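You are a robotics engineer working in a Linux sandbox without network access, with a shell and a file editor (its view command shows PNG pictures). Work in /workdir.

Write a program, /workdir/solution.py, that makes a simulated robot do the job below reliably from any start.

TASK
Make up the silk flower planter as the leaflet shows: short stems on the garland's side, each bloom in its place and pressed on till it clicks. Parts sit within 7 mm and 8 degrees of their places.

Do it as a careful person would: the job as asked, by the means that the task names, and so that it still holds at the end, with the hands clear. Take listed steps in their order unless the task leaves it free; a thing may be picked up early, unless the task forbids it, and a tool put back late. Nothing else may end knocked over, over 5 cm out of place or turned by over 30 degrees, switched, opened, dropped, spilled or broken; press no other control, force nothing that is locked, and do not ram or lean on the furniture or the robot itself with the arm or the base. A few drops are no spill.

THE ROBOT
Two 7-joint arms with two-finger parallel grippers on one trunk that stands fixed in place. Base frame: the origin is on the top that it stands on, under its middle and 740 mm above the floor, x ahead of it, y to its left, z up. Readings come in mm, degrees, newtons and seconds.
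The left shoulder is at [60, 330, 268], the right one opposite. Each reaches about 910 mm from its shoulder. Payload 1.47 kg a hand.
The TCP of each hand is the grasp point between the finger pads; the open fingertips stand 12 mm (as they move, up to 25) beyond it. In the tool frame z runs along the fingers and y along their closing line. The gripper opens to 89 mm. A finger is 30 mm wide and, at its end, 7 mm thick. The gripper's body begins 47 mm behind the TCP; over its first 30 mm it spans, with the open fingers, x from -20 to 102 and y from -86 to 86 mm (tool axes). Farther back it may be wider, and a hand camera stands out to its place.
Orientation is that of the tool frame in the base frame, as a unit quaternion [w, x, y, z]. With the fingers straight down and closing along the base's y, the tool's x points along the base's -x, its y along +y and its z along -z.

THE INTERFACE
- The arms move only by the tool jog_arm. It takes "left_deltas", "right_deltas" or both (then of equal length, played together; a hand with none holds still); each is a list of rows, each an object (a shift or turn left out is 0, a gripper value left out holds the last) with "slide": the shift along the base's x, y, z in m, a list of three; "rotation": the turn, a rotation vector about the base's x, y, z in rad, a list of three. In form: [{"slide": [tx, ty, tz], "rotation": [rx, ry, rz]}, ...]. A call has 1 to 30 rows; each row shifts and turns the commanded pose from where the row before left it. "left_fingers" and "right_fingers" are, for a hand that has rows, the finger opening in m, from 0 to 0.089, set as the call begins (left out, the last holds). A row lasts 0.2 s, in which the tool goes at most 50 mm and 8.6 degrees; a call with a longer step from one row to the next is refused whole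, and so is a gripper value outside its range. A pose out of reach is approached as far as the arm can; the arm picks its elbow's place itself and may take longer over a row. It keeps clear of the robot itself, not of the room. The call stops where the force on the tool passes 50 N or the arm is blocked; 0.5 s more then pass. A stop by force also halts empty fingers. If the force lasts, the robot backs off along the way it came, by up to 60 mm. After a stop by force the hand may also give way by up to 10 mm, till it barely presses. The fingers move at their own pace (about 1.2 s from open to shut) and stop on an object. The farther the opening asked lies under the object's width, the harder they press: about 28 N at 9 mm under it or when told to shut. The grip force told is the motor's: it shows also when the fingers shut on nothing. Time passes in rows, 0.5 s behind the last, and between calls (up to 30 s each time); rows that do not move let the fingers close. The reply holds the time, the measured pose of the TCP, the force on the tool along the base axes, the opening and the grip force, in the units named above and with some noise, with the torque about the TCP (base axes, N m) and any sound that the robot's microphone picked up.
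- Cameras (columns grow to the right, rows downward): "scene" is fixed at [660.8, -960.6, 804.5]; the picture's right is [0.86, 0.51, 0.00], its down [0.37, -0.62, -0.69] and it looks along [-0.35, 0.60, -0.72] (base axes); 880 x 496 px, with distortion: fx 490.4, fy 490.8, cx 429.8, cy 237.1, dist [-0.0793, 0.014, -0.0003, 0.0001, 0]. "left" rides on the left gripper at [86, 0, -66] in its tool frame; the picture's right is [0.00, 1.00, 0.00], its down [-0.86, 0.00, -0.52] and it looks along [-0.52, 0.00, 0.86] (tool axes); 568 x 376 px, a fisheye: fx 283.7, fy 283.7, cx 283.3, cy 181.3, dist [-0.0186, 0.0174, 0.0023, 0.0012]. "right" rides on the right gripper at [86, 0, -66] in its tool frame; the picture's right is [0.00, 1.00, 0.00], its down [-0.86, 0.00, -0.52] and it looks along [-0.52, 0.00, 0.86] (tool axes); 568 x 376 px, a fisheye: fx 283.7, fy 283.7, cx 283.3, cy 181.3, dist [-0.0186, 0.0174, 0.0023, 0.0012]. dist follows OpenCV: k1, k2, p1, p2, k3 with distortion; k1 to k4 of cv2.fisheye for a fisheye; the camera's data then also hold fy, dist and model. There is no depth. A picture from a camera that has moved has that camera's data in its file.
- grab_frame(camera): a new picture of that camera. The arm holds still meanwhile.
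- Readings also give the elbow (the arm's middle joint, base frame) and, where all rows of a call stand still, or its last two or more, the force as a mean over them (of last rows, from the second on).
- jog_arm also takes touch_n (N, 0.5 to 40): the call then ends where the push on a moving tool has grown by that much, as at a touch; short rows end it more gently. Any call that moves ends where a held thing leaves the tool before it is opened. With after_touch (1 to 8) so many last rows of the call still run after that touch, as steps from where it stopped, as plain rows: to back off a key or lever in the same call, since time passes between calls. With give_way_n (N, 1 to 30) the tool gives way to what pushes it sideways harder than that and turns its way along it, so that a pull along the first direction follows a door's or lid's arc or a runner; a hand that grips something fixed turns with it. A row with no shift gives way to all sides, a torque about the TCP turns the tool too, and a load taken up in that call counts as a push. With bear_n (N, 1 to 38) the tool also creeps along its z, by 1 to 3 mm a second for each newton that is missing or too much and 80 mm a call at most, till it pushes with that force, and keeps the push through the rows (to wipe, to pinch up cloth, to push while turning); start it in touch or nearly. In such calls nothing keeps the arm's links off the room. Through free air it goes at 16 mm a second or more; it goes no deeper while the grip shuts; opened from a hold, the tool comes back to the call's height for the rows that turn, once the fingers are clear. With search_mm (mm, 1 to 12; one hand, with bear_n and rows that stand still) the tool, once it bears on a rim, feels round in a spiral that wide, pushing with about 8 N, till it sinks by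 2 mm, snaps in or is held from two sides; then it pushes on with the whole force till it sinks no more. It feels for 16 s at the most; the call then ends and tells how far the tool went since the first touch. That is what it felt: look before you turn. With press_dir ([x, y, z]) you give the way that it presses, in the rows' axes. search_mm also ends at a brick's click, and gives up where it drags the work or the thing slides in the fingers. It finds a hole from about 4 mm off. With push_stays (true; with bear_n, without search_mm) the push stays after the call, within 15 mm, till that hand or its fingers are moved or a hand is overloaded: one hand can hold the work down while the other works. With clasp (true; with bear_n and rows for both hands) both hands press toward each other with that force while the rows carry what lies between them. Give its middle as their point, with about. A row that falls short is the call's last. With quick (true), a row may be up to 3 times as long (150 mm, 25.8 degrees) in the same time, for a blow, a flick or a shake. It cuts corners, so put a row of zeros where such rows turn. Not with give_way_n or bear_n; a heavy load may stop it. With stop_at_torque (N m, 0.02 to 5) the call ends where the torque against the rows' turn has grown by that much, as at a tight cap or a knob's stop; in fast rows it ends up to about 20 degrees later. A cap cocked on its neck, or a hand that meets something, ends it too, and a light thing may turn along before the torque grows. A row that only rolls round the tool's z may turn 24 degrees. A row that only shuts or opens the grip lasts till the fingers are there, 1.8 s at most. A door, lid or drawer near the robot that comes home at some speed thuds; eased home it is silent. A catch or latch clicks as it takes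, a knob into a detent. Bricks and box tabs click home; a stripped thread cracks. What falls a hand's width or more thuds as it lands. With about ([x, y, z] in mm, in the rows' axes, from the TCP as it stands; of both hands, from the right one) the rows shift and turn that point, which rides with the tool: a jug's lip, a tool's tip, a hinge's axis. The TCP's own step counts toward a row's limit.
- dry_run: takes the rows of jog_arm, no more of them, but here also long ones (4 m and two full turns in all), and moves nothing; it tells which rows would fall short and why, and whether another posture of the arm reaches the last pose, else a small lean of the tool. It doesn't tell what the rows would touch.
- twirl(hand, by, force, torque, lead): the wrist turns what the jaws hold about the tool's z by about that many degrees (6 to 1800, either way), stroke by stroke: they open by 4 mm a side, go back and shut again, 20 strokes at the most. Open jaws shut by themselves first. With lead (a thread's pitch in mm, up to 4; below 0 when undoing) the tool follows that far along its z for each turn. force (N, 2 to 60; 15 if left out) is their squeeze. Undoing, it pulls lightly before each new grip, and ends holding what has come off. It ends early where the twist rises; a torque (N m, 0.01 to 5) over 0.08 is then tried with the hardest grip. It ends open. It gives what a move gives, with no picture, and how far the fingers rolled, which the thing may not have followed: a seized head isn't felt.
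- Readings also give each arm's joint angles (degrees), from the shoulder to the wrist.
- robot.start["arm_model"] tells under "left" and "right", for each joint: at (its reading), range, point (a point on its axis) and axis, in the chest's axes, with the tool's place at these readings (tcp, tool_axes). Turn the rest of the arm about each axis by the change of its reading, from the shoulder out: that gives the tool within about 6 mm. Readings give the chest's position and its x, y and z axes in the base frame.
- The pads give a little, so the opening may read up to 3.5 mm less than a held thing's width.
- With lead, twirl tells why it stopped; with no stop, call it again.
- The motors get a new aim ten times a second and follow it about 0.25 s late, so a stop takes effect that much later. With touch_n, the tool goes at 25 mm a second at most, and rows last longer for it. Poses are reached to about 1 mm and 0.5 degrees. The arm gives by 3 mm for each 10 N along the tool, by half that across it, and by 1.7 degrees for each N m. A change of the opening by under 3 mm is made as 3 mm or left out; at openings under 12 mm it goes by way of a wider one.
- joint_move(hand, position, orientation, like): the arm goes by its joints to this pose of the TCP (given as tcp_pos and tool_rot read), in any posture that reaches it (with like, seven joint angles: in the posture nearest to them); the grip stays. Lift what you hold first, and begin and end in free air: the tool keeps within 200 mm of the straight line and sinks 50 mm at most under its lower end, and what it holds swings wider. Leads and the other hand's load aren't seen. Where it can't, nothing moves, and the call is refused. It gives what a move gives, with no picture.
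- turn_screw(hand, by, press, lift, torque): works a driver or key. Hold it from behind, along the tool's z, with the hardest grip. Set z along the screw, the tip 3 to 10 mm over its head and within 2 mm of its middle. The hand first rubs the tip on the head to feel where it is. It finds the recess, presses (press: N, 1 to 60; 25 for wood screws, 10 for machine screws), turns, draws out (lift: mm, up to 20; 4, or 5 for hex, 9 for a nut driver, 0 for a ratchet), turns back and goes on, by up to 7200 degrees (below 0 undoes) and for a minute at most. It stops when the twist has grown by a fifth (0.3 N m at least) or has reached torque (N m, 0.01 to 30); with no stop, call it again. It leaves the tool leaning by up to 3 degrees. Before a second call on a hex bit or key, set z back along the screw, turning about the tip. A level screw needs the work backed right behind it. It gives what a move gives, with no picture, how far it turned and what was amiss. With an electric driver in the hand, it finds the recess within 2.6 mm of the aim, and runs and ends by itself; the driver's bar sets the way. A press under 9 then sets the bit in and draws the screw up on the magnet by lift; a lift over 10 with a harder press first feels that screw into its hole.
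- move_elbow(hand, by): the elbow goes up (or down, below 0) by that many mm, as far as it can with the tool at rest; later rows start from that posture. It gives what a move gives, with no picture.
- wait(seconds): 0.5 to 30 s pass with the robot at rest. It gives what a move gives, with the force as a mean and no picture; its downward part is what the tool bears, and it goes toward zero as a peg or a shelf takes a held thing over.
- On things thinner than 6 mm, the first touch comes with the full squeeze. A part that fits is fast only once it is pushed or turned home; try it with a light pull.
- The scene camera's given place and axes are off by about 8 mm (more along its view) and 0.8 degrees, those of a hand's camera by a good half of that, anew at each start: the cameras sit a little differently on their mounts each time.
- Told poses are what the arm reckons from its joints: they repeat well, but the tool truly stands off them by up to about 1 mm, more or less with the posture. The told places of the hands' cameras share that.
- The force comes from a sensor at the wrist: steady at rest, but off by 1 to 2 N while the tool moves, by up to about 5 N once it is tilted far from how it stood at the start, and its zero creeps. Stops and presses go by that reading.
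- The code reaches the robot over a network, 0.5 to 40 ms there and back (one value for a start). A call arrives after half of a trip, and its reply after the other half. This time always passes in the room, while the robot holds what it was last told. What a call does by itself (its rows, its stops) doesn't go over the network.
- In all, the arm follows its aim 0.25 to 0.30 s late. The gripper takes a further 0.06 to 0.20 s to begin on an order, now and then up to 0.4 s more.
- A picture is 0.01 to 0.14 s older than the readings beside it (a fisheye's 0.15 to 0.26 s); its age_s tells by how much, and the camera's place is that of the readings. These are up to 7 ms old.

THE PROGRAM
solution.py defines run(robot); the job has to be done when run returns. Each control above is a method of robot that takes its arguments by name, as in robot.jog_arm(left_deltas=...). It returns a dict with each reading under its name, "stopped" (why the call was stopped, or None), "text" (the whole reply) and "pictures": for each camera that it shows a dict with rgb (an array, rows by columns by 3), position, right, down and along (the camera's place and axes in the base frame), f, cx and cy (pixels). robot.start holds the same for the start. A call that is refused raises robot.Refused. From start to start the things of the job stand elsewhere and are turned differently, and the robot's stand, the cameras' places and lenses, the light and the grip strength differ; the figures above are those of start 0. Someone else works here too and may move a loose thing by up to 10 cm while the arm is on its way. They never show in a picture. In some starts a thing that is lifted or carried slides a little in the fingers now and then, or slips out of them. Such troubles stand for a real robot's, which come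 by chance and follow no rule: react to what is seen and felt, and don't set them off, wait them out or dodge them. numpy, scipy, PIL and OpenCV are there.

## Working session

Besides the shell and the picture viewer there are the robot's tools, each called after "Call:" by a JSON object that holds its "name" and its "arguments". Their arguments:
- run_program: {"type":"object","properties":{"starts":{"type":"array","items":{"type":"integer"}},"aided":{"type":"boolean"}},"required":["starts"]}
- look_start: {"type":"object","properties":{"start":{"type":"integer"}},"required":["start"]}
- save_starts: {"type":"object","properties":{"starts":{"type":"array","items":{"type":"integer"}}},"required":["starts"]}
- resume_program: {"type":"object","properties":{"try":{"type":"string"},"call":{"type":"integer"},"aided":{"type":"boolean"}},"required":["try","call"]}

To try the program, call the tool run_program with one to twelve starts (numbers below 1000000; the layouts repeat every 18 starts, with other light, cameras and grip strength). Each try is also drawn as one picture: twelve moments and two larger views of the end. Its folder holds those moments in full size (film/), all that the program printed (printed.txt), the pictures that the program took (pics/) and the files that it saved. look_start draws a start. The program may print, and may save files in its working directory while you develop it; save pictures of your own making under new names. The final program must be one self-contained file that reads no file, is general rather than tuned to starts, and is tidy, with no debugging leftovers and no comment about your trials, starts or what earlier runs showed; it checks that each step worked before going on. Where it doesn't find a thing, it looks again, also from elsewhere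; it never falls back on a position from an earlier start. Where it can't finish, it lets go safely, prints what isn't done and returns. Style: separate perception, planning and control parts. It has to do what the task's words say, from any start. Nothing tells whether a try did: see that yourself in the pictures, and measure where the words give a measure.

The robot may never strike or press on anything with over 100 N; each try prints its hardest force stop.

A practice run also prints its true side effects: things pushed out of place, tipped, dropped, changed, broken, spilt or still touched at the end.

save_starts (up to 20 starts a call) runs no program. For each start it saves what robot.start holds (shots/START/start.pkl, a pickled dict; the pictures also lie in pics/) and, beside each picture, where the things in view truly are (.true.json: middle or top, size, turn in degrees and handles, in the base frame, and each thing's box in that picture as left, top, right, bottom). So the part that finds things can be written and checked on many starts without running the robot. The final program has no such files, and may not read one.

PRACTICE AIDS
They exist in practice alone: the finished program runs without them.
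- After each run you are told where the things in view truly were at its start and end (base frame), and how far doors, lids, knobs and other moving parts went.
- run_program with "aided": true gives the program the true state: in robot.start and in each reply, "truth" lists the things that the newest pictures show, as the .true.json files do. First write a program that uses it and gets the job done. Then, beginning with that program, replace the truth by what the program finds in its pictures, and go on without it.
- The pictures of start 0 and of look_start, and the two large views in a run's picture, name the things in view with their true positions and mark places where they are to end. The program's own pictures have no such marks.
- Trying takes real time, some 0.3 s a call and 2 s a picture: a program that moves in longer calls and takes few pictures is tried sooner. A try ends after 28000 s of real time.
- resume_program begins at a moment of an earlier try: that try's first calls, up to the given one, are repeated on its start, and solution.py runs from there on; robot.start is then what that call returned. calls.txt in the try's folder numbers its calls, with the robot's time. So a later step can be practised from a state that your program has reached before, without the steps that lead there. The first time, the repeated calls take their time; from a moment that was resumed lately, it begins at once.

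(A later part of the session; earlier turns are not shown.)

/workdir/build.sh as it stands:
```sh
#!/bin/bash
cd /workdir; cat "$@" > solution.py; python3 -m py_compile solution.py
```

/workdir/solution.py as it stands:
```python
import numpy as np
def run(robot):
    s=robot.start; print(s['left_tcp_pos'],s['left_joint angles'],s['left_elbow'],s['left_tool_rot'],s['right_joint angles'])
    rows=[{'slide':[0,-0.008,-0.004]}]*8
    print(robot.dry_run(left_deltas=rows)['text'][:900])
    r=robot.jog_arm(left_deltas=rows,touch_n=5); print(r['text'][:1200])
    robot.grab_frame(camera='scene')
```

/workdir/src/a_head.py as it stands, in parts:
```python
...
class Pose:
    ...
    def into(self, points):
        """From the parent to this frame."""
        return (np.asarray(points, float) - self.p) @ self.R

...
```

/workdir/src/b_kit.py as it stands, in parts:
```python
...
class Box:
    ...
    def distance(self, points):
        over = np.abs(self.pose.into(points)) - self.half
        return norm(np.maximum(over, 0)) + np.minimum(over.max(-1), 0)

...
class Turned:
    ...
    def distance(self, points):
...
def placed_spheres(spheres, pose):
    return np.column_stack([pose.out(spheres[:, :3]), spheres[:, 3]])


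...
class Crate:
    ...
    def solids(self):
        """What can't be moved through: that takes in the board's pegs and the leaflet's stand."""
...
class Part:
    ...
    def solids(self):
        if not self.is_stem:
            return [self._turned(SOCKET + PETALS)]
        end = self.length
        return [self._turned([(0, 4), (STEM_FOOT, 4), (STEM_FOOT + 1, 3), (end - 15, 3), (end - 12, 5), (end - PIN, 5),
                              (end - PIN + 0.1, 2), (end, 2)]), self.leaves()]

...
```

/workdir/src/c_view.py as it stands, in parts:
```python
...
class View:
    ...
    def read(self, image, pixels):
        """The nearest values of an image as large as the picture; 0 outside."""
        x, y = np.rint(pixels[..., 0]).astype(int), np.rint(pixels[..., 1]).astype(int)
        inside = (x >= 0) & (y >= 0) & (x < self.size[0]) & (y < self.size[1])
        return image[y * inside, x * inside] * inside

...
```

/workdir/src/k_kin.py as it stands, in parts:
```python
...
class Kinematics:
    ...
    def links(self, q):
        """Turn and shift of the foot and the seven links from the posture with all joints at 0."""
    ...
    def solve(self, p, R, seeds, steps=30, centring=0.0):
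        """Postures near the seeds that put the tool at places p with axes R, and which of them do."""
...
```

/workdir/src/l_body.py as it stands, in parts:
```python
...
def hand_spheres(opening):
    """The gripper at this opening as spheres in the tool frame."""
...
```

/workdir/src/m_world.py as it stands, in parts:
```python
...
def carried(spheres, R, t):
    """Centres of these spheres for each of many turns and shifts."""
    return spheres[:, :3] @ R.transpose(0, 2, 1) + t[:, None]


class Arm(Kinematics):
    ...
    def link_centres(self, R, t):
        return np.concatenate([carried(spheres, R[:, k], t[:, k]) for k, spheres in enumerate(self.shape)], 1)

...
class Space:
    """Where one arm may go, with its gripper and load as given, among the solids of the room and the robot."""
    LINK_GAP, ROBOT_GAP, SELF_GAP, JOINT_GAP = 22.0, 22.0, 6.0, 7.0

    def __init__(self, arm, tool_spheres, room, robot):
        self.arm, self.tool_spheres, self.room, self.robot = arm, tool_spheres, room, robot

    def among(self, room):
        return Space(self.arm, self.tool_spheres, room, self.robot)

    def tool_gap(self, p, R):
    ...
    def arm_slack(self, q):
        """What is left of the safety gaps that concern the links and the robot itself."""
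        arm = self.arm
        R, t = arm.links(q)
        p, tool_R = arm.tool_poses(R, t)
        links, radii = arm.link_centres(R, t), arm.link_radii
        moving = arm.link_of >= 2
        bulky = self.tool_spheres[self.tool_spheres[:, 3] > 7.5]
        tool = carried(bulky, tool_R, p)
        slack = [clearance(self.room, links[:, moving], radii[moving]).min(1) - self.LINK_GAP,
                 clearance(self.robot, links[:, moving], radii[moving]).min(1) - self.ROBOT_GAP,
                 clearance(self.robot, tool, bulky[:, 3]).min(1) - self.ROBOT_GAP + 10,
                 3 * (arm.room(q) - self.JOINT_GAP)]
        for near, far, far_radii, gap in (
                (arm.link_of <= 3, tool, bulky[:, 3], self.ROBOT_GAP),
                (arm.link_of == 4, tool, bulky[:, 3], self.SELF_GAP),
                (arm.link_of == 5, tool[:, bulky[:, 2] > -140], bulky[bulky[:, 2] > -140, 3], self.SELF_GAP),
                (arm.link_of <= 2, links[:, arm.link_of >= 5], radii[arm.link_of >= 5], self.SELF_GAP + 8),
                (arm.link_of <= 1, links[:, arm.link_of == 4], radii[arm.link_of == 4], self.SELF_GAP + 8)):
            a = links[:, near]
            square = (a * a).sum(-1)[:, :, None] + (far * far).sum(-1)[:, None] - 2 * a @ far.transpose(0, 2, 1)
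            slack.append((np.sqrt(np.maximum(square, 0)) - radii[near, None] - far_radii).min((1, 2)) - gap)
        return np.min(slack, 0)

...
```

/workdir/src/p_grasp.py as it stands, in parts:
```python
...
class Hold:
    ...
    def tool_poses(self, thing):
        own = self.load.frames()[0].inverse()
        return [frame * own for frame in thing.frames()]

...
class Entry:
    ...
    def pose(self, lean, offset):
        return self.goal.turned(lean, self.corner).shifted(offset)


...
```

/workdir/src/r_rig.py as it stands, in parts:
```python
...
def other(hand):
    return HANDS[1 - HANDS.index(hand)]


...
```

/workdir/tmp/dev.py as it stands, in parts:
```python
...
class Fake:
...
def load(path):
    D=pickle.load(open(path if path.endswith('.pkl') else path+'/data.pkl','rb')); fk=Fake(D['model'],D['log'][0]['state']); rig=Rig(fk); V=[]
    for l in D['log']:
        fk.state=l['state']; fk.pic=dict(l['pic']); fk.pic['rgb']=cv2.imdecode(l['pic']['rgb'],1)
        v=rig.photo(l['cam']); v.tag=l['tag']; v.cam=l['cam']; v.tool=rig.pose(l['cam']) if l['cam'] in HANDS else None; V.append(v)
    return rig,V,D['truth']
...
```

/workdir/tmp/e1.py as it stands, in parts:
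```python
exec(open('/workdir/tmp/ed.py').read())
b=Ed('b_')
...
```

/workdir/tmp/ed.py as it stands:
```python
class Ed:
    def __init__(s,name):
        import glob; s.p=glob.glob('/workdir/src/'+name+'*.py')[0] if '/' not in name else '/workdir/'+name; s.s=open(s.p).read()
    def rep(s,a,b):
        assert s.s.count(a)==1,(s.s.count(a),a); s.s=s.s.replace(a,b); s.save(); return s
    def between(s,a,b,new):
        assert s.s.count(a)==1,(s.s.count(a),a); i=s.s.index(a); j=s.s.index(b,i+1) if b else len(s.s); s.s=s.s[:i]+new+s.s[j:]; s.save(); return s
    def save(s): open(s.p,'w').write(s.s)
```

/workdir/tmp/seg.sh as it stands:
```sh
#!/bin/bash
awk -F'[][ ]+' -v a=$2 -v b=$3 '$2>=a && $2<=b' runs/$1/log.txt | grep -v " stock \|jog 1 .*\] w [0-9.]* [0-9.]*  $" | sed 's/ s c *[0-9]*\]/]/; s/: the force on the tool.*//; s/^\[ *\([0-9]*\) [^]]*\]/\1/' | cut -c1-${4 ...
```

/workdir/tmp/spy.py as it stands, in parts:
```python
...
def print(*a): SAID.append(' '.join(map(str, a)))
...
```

Call:
{"name": "resume_program", "arguments": {"try": "022_start23", "call": 459, "aided": true}}

```text
start 23: the program ran to its end; ended at 729 s after 3 calls; force stops 0; side effects: none; picture: runs/023_start23/film.png
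truly, at the start (base frame, mm): garland planter middle [339.0, 269.0, 26.0], turned -135.0 degrees; stem holder middle [496.0, 221.0, 31.0], turned -142.0 degrees; short stem middle [365.0, 587.0, 12.0], turned -12.0 degrees; long stem middle [630.0, 420.0, 11.0], turned 49.0 degrees; short stem middle [620.0, 348.0, 12.0], turned 14.0 degrees; long stem middle [262.0, 378.0, 11.0], turned -135.0 degrees; short stem middle [411.0, 448.0, 12.0], turned -71.0 degrees; long stem middle [510.0, 365.0, 94.0], turned -135.0 degrees; silk bloom middle [194.0, -70.0, 20.0], turned 178.0 degrees; silk bloom middle [242.0, 68.0, 20.0], turned -70.0 degrees; silk bloom middle [378.0, 104.0, 20.0], turned -48.0 degrees; silk bloom middle [183.0, 359.0, 20.0], turned -97.0 degrees; silk bloom middle [81.0, -43.0, 20.0], turned -62.0 degrees; silk bloom middle [82.0, 137.0, 17.0], turned -149.0 degrees; planter leaflet middle [638.0, 58.0, 133.0], turned -125.0 degrees; bloom board middle [157.0, 96.0, 12.0], turned -135.0 degrees
truly, at the end (base frame, mm): garland planter middle [341.0, 268.0, 26.0], turned -135.0 degrees; stem holder middle [340.0, 268.0, 39.0], turned -135.0 degrees; short stem middle [346.0, 290.0, 87.0], turned -64.0 degrees; long stem middle [332.0, 243.0, 115.0], turned 163.0 degrees; short stem middle [402.0, 349.0, 87.0], turned -98.0 degrees; long stem middle [273.0, 183.0, 115.0], turned 155.0 degrees; short stem middle [286.0, 230.0, 87.0], turned -68.0 degrees; long stem middle [392.0, 303.0, 115.0], turned 165.0 degrees; silk bloom middle [194.0, -70.0, 20.0], turned 178.0 degrees; silk bloom middle [399.0, 302.0, 215.0], turned -25.0 degrees; silk bloom middle [378.0, 104.0, 20.0], turned -48.0 degrees; silk bloom middle [210.0, 250.0, 20.0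], turned 120.0 degrees; silk bloom middle [81.0, -43.0, 20.0], turned -62.0 degrees; silk bloom middle [82.0, 137.0, 17.0], turned -149.0 degrees; bloom board middle [157.0, 96.0, 12.0], turned -135.0 degrees; stem block middle [534.0, 435.0, 18.0], turned -135.0 degrees
[212.1, 318.3, 61.3] [35.2, -45.5, -105.4, 164.6, -10.2, 62.9, -130.1] [-90.0, 496.9, 464.1] [0.379, 0.602, -0.599, 0.368] [61.2, -49.0, -0.4, 67.4, 2.2, 58.9, 54.0]
left hand would fall short: row 1, 2, 3, 4, 5, 6, 7, 8 (row 1: the arm would meet the robot's body; short by 9.0 mm and 0.0 degrees; no clear posture reaches the last pose from here; it does with the tool turned by [-11.0, 5.0, -9.0] degrees about the base axes)
time_s: 728.6
left_tcp_pos: [212.1, 318.3, 61.3]
left_tool_rot: [0.379, 0.602, -0.599, 0.368]
left_force: [2.2, 0.4, 0.5]
left_torque: [0.06, 0.12, -0.3]
left_grip_width: 61.5
left_grip_force: 0.0
left_joint angles: [35.2, -45.5, -105.4, 164.6, -10.2, 62.9, -130.1]
left_elbow: [-90.0, 496.9, 464.1]
left hand out of reach, approached as far as the arm can: row 1 (row 1: the arm would meet the robot's body; short by 9.0 mm and 0.0 degrees)
right_tcp_pos: [92.6, -266.4, 978.0]
right_tool_rot: [0.669, -0.623, -0.042, -0.404]
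right_force: [-0.1, 0.6, 0.9]
right_torque: [-0.02, 0.03, -0.04]
right_grip_width: 26.1
right_grip_force: 0.0
right_joint angles: [61.2, -49.0, -0.4, 67.4, 2.2, 58.9, 54.0]
right_elbow: [-28.9, -494.0, 500.1]
left joints allow a turn about the tool's z of: [50.0, -250.0]
chest position: [-0.1, -0.1, 267.9]
chest axes: [[1.0, 0.0, 0.0], [0.0, 1.0, 0.0], [0.0, 0.0, 1.0]]
```

```bash
cd /workdir && ./build.sh src/*.py tmp/spy.py && cat > tmp/q.py <<'EOF'
exec(open('/workdir/tmp/dev.py').read())
def pairs(rig,hand,q,qo,width):
    arm=rig.arms[hand]; R,t=arm.links(q); p,TR=arm.tool_poses(R,t); L=arm.link_centres(R,t)[0]; r=arm.link_radii
    hs=hand_spheres(width); hs=hs[hs[:,3]>7.5]; T=carried(hs,TR,p)[0]
    G={k:(L[arm.link_of==k],r[arm.link_of==k]) for k in range(7)}; G[7]=(T,hs[:,3])
    d=lambda a,b:(cdist(a[0],b[0])-a[1][:,None]-b[1]).min()
    out={f'{i}-{j}':d(G[i],G[j]) for i,j in ((0,4),(0,5),(0,6),(0,7),(1,4),(1,5),(1,6),(1,7),(2,5),(2,6),(2,7),(3,7),(4,7))}
    o=rig.arms[other(hand)]; sol=o.solids(np.array(qo),hand_spheres(88))
    allc=np.vstack([G[k][0] for k in range(2,8)]); allr=np.concatenate([G[k][1] for k in range(2,8)])
    out['pole']=min((s.distance(allc)-allr).min() for s in CAMERA_POLE); out['other']=min((s.distance(allc)-allr).min() for s in sol)
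    return out
rows=[]
for f in sorted(glob.glob('/workdir/runs/02[0-2]_*/data.pkl')):
    D=pickle.load(open(f,'rb')); rig=Rig(Fake(D['model'],D['log'][0]['state'])); seen=set()
    for m in D.get('moves',[]):
        key=(tuple(np.round(m['like'])),m['ok'])
        if key in seen: continue
        seen.add(key); rows.append((f.split('/')[3],m['n'],m['ok'],m['hand'],np.array(m['like']),pairs(rig,m['hand'],np.array(m['like']),m['q'][other(m['hand'])],m['width'])))
keys=list(rows[0][5]); ok=[r for r in rows if r[2]]
print(len(ok),'accepted; min / 0.5pct:',{k:(round(min(r[5][k] for r in ok)),round(np.percentile([r[5][k] for r in ok],0.5))) for k in keys})
for r in rows:
    if not r[2]: print(r[0],r[1],r[3],r[4].round().astype(int).tolist(),{k:round(v) for k,v in r[5].items() if v<70})
print(pairs(rig,'left',np.array([35.2,-45.5,-105.4,164.6,-10.2,62.9,-130.1]),[61.2,-49,-.4,67.4,2.2,58.9,54],61.5))
EOF
python3 tmp/q.py
```

```text
4973 accepted; min / 0.5pct: {'0-4': (222, 250), '0-5': (126, 163), '0-6': (117, 159), '0-7': (27, 56), '1-4': (116, 122), '1-5': (36, 67), '1-6': (72, 87), '1-7': (15, 45), '2-5': (37, 59), '2-6': (45, 87), '2-7': (19, 52), '3-7': (57, 181), '4-7': (26, 116), 'pole': (17, 26), 'other': (22, 38)}
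020_start13 292 right [55, -44, 47, 173, 30, 77, 142] {'0-7': 9, '1-5': 53, '1-7': -7, '2-5': 23, '2-6': 33, '2-7': 40, 'pole': 49}
020_start13 292 right [63, -43, 45, 170, 16, 80, 146] {'0-7': 31, '1-7': 8, '2-5': 36, '2-6': 47, '2-7': 40, 'pole': 25}
020_start4 790 right [86, 21, -4, 79, -36, 75, -84] {'pole': 22, 'other': 69}
020_start4 795 right [80, 44, 1, 52, -19, 94, -64] {'pole': 56, 'other': 23}
020_start4 796 right [81, 39, -1, 62, -24, 86, -66] {'pole': 47, 'other': 22}
020_start4 796 right [82, 36, -1, 68, -27, 81, -67] {'pole': 43, 'other': 22}
020_start4 870 right [79, 26, 8, 70, -40, 84, -78] {'pole': 32, 'other': 65}
020_start6 331 left [83, 21, -5, 109, 30, 45, 67] {'pole': 55, 'other': 24}
020_start6 338 left [77, 1, -4, 95, 2, 78, -18] {'pole': 39}
020_start6 393 right [59, -30, -9, 152, -15, 71, -18] {}
021_start23 448 right [77, 27, -1, 98, -10, 46, -59] {'pole': 69, 'other': 14}
021_start23 455 right [84, 51, -7, 66, -1, 73, 149] {'pole': 47, 'other': 24}
021_start23 818 right [53, -50, 0, 95, 0, 53, 19] {}
021_start30 1171 right [72, 22, 1, 76, -10, 73, -74] {'pole': 50, 'other': 67}
021_start30 1184 right [48, -48, 0, 97, 0, 32, -138] {}
021_start32 552 left [62, 32, 2, 66, 16, 76, -72] {}
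021_start35 660 right [68, 34, 0, 76, 36, 85, 21] {'other': 13}
021_start35 713 right [72, 35, 3, 73, 10, 84, 33] {'other': 22}
021_start35 715 right [72, 34, 3, 77, 12, 81, 35] {'other': 24}
022_start23 49 left [36, -44, -107, 165, -9, 62, -134] {'0-7': 33}
{'0-4': np.float64(217.84512905073353), '0-5': np.float64(128.02137534200438), '0-6': np.float64(125.7502972516136), '0-7': np.float64(35.949052088552776), '1-4': np.float64(143.11153894818491), '1-5': np.float64(124.66446361783446), '1-6': np.float64(117.96349965972107), '1-7': np.float64(72.45094182141594), '2-5': np.float64(82.64577843652665), '2-6': np.float64(157.07488281614144), '2-7': np.float64(163.51168842614078), '3-7': np.float64(298.29819276131974), '4-7': np.float64(213.43355752339022), 'pole': np.float64(180.04591271998532), 'other': np.float64(446.0362199147646)}
```

```bash
cd /workdir && cat >> tmp/q.py <<'EOF'
print()
R=Run('022_start23'); l=R.L[R.at(125)]; q=np.array(l['state']['left_joint angles']); arm=R.rig.arms['left']; P=arm.pose(q); print(P.p,q)
q2,ok=arm.solve(np.array([214.1,288.8,41.8]),P.R,q[None]); print(q2,{k:round(v) for k,v in pairs(R.rig,'left',q2[0],l['state']['right_joint angles'],61.5).items()})
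def detail(arm,q,width):
    P=arm.pose(q); foot=np.array([[*arm.shoulder[:2],z] for z in range(0,270,10)]); loc=P.into(foot)
    hs=placed_spheres(hand_spheres(width),P); g=cdist(hs[:,:3],foot)-hs[:,3:]; i,j=np.unravel_index(g.argmin(),g.shape)
    seg=np.array([(0,0,z) for z in range(-200,20,5)]); d=cdist(seg,loc); a,b=np.unravel_index(d.argmin(),d.shape)
    return f"gap to axis {g.min():.0f} at h {foot[j,2]:.0f} sphere {hand_spheres(width)[i].round()} | tool axis to foot axis {d.min():.0f} at z {seg[a,2]} h {foot[b,2]:.0f} local {loc[b].round()}"
print('stop1',detail(arm,np.array([35.2,-45.5,-105.4,164.6,-10.2,62.9,-130.1]),61.5)); print('stop2',detail(arm,q2[0],61.5))
for r in sorted(ok_rows:=[r for r in rows if r[2]],key=lambda r:r[5]['0-7'])[:12]: print('ok',r[0],round(r[5]['0-7']),detail(rig.arms[r[3]],r[4],60))
for r in rows:
    if not r[2] and r[5]['0-7']<60: print('REF',r[0],round(r[5]['0-7']),detail(rig.arms[r[3]],r[4],60))
EOF
python3 tmp/q.py | tail -20
```

```text
[217.38 318.61  56.22] [  47.1  -42.7 -108.5  160.8   -6.6   63.7 -134.9]
[[  51.27  -43.71 -112.51  164.88   -7.84   56.61 -134.25]] {'0-4': 213, '0-5': 115, '0-6': 122, '0-7': 37, '1-4': 142, '1-5': 114, '1-6': 113, '1-7': 88, '2-5': 82, '2-6': 156, '2-7': 177, '3-7': 309, '4-7': 215, 'pole': 195, 'other': 453}
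stop1 gap to axis 86 at h 90 sphere [  0.  68. -58.   8.] | tool axis to foot axis 153 at z -15 h 70 local [  1. 153. -13.]
stop2 gap to axis 87 at h 70 sphere [  0.  68. -58.   8.] | tool axis to foot axis 158 at z -20 h 50 local [ -2. 158. -22.]
ok 020_start4 27 gap to axis 81 at h 200 sphere [  0.  68. -58.   8.] | tool axis to foot axis 125 at z 15 h 120 local [-33. 117.  46.]
ok 020_start4 28 gap to axis 82 at h 200 sphere [  0.  68. -58.   8.] | tool axis to foot axis 125 at z 15 h 120 local [-33. 116.  46.]
ok 021_start29 32 gap to axis 67 at h 110 sphere [-15. -36.  21.   0.] | tool axis to foot axis 95 at z 15 h 90 local [-70. -44.  62.]
ok 020_start2 34 gap to axis 79 at h 200 sphere [  0.  68. -58.   8.] | tool axis to foot axis 131 at z 15 h 120 local [-16. 128.  40.]
ok 020_start6 34 gap to axis 74 at h 180 sphere [  0. -68. -58.   8.] | tool axis to foot axis 113 at z 15 h 90 local [ -26. -103.   54.]
ok 020_start13 37 gap to axis 65 at h 110 sphere [15. 36. 21.  0.] | tool axis to foot axis 100 at z 15 h 100 local [55. 72. 57.]
ok 021_start26 39 gap to axis 73 at h 120 sphere [-15. -36.  21.   0.] | tool axis to foot axis 106 at z 15 h 100 local [-82. -63.  40.]
ok 020_start13 40 gap to axis 82 at h 90 sphere [ 0. 36.  6.  8.] | tool axis to foot axis 121 at z 15 h 80 local [ 23. 116.  42.]
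ok 021_start29 40 gap to axis 85 at h 150 sphere [ -7. -41. -24.   8.] | tool axis to foot axis 108 at z 10 h 100 local [-105.  -26.   11.]
ok 022_start23 40 gap to axis 91 at h 100 sphere [  0.  68. -58.   8.] | tool axis to foot axis 156 at z -5 h 70 local [ -9. 156.  -7.]
ok 021_start23 40 gap to axis 78 at h 80 sphere [-15. -36.  21.   0.] | tool axis to foot axis 107 at z 15 h 80 local [-77. -55.  66.]
ok 022_start23 42 gap to axis 83 at h 190 sphere [  0.  68. -58.   8.] | tool axis to foot axis 149 at z 10 h 140 local [ -0. 149.   8.]
REF 020_start13 9 gap to axis 43 at h 190 sphere [ 91.   0. -81.  20.] | tool axis to foot axis 92 at z 15 h 60 local [80.  3. 59.]
REF 020_start13 31 gap to axis 58 at h 220 sphere [ 91.   0. -81.  20.] | tool axis to foot axis 91 at z 15 h 90 local [65. 48. 57.]
REF 022_start23 33 gap to axis 84 at h 80 sphere [  0.  68. -58.   8.] | tool axis to foot axis 149 at z -10 h 60 local [ -0. 149. -10.]
```

```bash
cd /workdir && python3 - <<'EOF'
exec(open('/workdir/tmp/ed.py').read())
m=Ed('m_')
m.rep("LINK_GAP, ROBOT_GAP, SELF_GAP, JOINT_GAP = 22.0, 22.0, 6.0, 7.0","LINK_GAP, ROBOT_GAP, FOOT_GAP, SELF_GAP, JOINT_GAP = 22.0, 22.0, 44.0, 6.0, 7.0")
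m.rep('''                (arm.link_of <= 3, tool, bulky[:, 3], self.ROBOT_GAP),
''','''                (arm.link_of == 0, tool, bulky[:, 3], self.FOOT_GAP),
                (arm.link_of <= 3, tool, bulky[:, 3], self.ROBOT_GAP),
''')
EOF
./build.sh src/*.py tmp/spy.py tmp/res.py; (python3 tmp/p2.py 0 1 2 3 4 5 6 7 8 > tmp/o1.txt 2>&1 &  python3 tmp/p2.py 9 10 11 12 13 14 15 16 17 > tmp/o2.txt 2>&1; wait); cat tmp/o1.txt tmp/o2.txt
```

```text
0 h27 l38 l46 l*93 s86 s96 s*84 r19 w17 r17 y21 p106 y*81 39s
1 h46 l55 l59 l*86 s56 s65 s88 r28 w20 r15 y65 p140(17,12,110) y33 44s
2 h26 l29 l48 STAGE-l204(137,61,6) l43 s53 s76 s93 r18 w18 r18 y24 p79 y142(12,7,123) 32s
3 h25 l35 l54 STAGE-l65 l121(31,49,41) s72 s78 s98 r17 w22 r19 y23 p76 y127(17,12,98) 58s
4 h25 l47 l50 l52 s65 s61 s87 r19 w20 r17 y23 p78 y*89 21s
5 h24 l27 l97 l123(60,54,9) s45 s76 s81 r14 w12 r69 y23 p78 y*89 44s
6 h53 l35 l66 l53 s49 STAGE-s*59 s68 STAGE-s90 s68 r16 w11 r17 y68 p70 y26 49s
7 h27 l74 l35 l43 s48 s69 s*70 r22 w30 r19 y24 p77 y*84 30s
8 h40 l36 l76 l37 s60 s56 s*120(35,31,54) r21 w43 r19 y68 p77 y30 23s
9 h36 l36 l76 l38 s85 s89 STAGE-s*48 s81 r16 w20 r21 y66 p59 y22 30s
10 h24 l30 l35 l116(44,63,9) s48 s82 s71 r19 w13 r17 y22 p79 y*85 24s
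11 h24 l49 l83 l70 s91 s94 s*125(35,39,51) r12 w11 r41 y71 p76 y30 41s
12 h23 l29 l59 l49 s48 s98 s99 r14 w16 r15 y19 p78 y*95 27s
13 h23 l55 l50 STAGE-l*58 l70 s83 s88 s*76 r18 w12 r16 y65 p79 y30 49s
14 h26 l39 l74 STAGE-l*81 l72 s80 s98 s124(94,19,10) r16 w28 r19 y17 p65 y64 58s
15 h23 l68 l51 l93 s48 s74 s151(94,37,19) r20 w20 r34 y21 p98 y*81 36s
16 h23 l30 l62 STAGE-s47 l29 s70 s56 s75 r15 w18 r16 y20 p81 y*85 24s
17 h24 l67 l56 l41 s50 s64 s179(30,34,115) r19 w17 r17 y22 p103 y*76 27s
```

Call:
{"name": "resume_program", "arguments": {"try": "021_start23", "call": 403, "aided": true}}

```text
start 23: the program ran to its end; ended at 860 s after 140 calls; force stops 0; side effects: none; picture: runs/024_start23/film.png
truly, at the start (base frame, mm): garland planter middle [339.0, 269.0, 26.0], turned -135.0 degrees; stem holder middle [496.0, 221.0, 31.0], turned -142.0 degrees; short stem middle [365.0, 587.0, 12.0], turned -12.0 degrees; long stem middle [630.0, 420.0, 11.0], turned 49.0 degrees; short stem middle [620.0, 348.0, 12.0], turned 14.0 degrees; long stem middle [262.0, 378.0, 11.0], turned -135.0 degrees; short stem middle [411.0, 448.0, 12.0], turned -71.0 degrees; long stem middle [510.0, 365.0, 94.0], turned -135.0 degrees; silk bloom middle [194.0, -70.0, 20.0], turned 178.0 degrees; silk bloom middle [242.0, 68.0, 20.0], turned -70.0 degrees; silk bloom middle [378.0, 104.0, 20.0], turned -48.0 degrees; silk bloom middle [183.0, 359.0, 20.0], turned -97.0 degrees; silk bloom middle [81.0, -43.0, 20.0], turned -62.0 degrees; silk bloom middle [82.0, 137.0, 17.0], turned -149.0 degrees; planter leaflet middle [638.0, 58.0, 133.0], turned -125.0 degrees; bloom board middle [157.0, 96.0, 12.0], turned -135.0 degrees
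truly, at the end (base frame, mm): garland planter middle [341.0, 268.0, 26.0], turned -135.0 degrees; stem holder middle [340.0, 268.0, 39.0], turned -135.0 degrees; short stem middle [346.0, 290.0, 87.0], turned -64.0 degrees; long stem middle [332.0, 243.0, 115.0], turned 163.0 degrees; short stem middle [402.0, 349.0, 87.0], turned -98.0 degrees; long stem middle [273.0, 184.0, 115.0], turned 155.0 degrees; short stem middle [286.0, 231.0, 87.0], turned -68.0 degrees; long stem middle [393.0, 302.0, 115.0], turned 165.0 degrees; silk bloom middle [194.0, -70.0, 20.0], turned 178.0 degrees; silk bloom middle [400.0, 301.0, 215.0], turned -25.0 degrees; silk bloom middle [378.0, 104.0, 20.0], turned -48.0 degrees; silk bloom middle [336.0, 242.0, 215.0], turned -72.0 degrees; silk bloom middle [81.0, -43.0, 20.0], turned -62.0 degrees; silk bloom middle [82.0, 137.0, 17.0], turned -149.0 degrees
Not done: red, yellow, purple, yellow
```

```bash
cd /workdir && tmp/seg.sh 024_start23 0 140 200; ./build.sh src/*.py tmp/spy.py
```

```text
39 PLAN left white [209.8 250.6  14.7] -> [306.5  53.4  20.5] mount False cost 5+110+67 open 62
49 restudy white moved [-0.8 -0.2 -1.8] err mid [-1.   0.5 -0. ] foot [-1.   0.5 -0. ] tip [-1.   0.5 -0. ] lean 180.0/180
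60    jog 9 [211.8 261.1  28. ] F [ 2.   0.2 -0.1] w 61.5 0.1  
63 picked left white [209.  250.5  13. ] -> [306.5  53.4  20.5] mount False cost 17+67+85 open 62 w 42.9
74 load dfoot [-0.6 -0.  -0.5] dang 0.7 | err mid [-0.3  0.1  1.1] foot [-3.6 31.2  0.9] tip [  3.  -31.1   1.3] lean 75.4/76
77 PLAN left white [306.5  53.4  20.5] -> [336.2 241.8 221.3] mount True cost 0+21+6 open 62
86 restudy white moved [-3.9 10.6  0.8] err mid [ 0.2  1.1 -0.3] foot [-5.1 27.3 -0.4] tip [  5.5 -25.2  -0.1] lean 49.4/50
94 restudy white moved [-0.3 -0.1  0.3] err mid [-0.1  1.   0. ] foot [-5.3 27.2 -0.2] tip [  5.2 -25.3   0.3] lean 49.2/50
100    jog 9 [300.5  63.1  34.3] F [-1.   0.1 -0.1] w 61.5 0.0  
103 picked left white [302.4  63.9  21.6] -> [336.2 241.8 221.3] mount True cost 0+18+6 open 62 w 44.1
109 load dfoot [-0.1  1.2 -0.6] dang 2.2 | err mid [ 0.6  1.1 -0.2] foot [ 2.1 -3.9 -0. ] tip [-0.9  6.  -0.4] lean 10.5/7
109 stem 3 err mid [ 3.6 -2.  -0.7] foot [ 3.7 -2.  -0.7] tip [ 3.5 -2.  -0.7] lean 0.0/0
113 load dfoot [-0.3 -0.1 -0.6] dang 0.2 | err mid [0.5 0.  1.3] foot [ 0.9 -1.4  1.3] tip [0.  1.5 1.4] lean 0.4/4
113 stem 3 err mid [ 3.6 -1.9 -0.8] foot [ 3.7 -1.9 -0.8] tip [ 3.5 -1.8 -0.8] lean 0.1/0
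115    jog 8 [345.8 238.2 231.8] F [-1.   0.5  0.8] w 44.1 27.2 stopped in row 8 (left hand)
122    jog 1 [345.7 238.  229. ] F [-1.4 -0.6 14.3] w 44.1 27.6  ['heard: snap']
125 PLAN left red [ 80.6 139.5  18.8] -> [275.5 184.8 221.6] mount True cost 10+50+5 open 62
132 restudy red moved [-2.   0.7  1.4] err mid [ 0.5 -1.2 -0.6] foot [ -2.  -21.8   0.9] tip [ 2.9 19.4 -2.1] lean 56.4/51
138 restudy red moved [ 0.1 -0.1  0.6] err mid [ 0.3 -1.  -0.4] foot [ -2.9 -21.   -0.3] tip [ 3.5 18.9 -0.6] lean 51.5/51
138 picked None w 61.5
140 end; pictures 27
```

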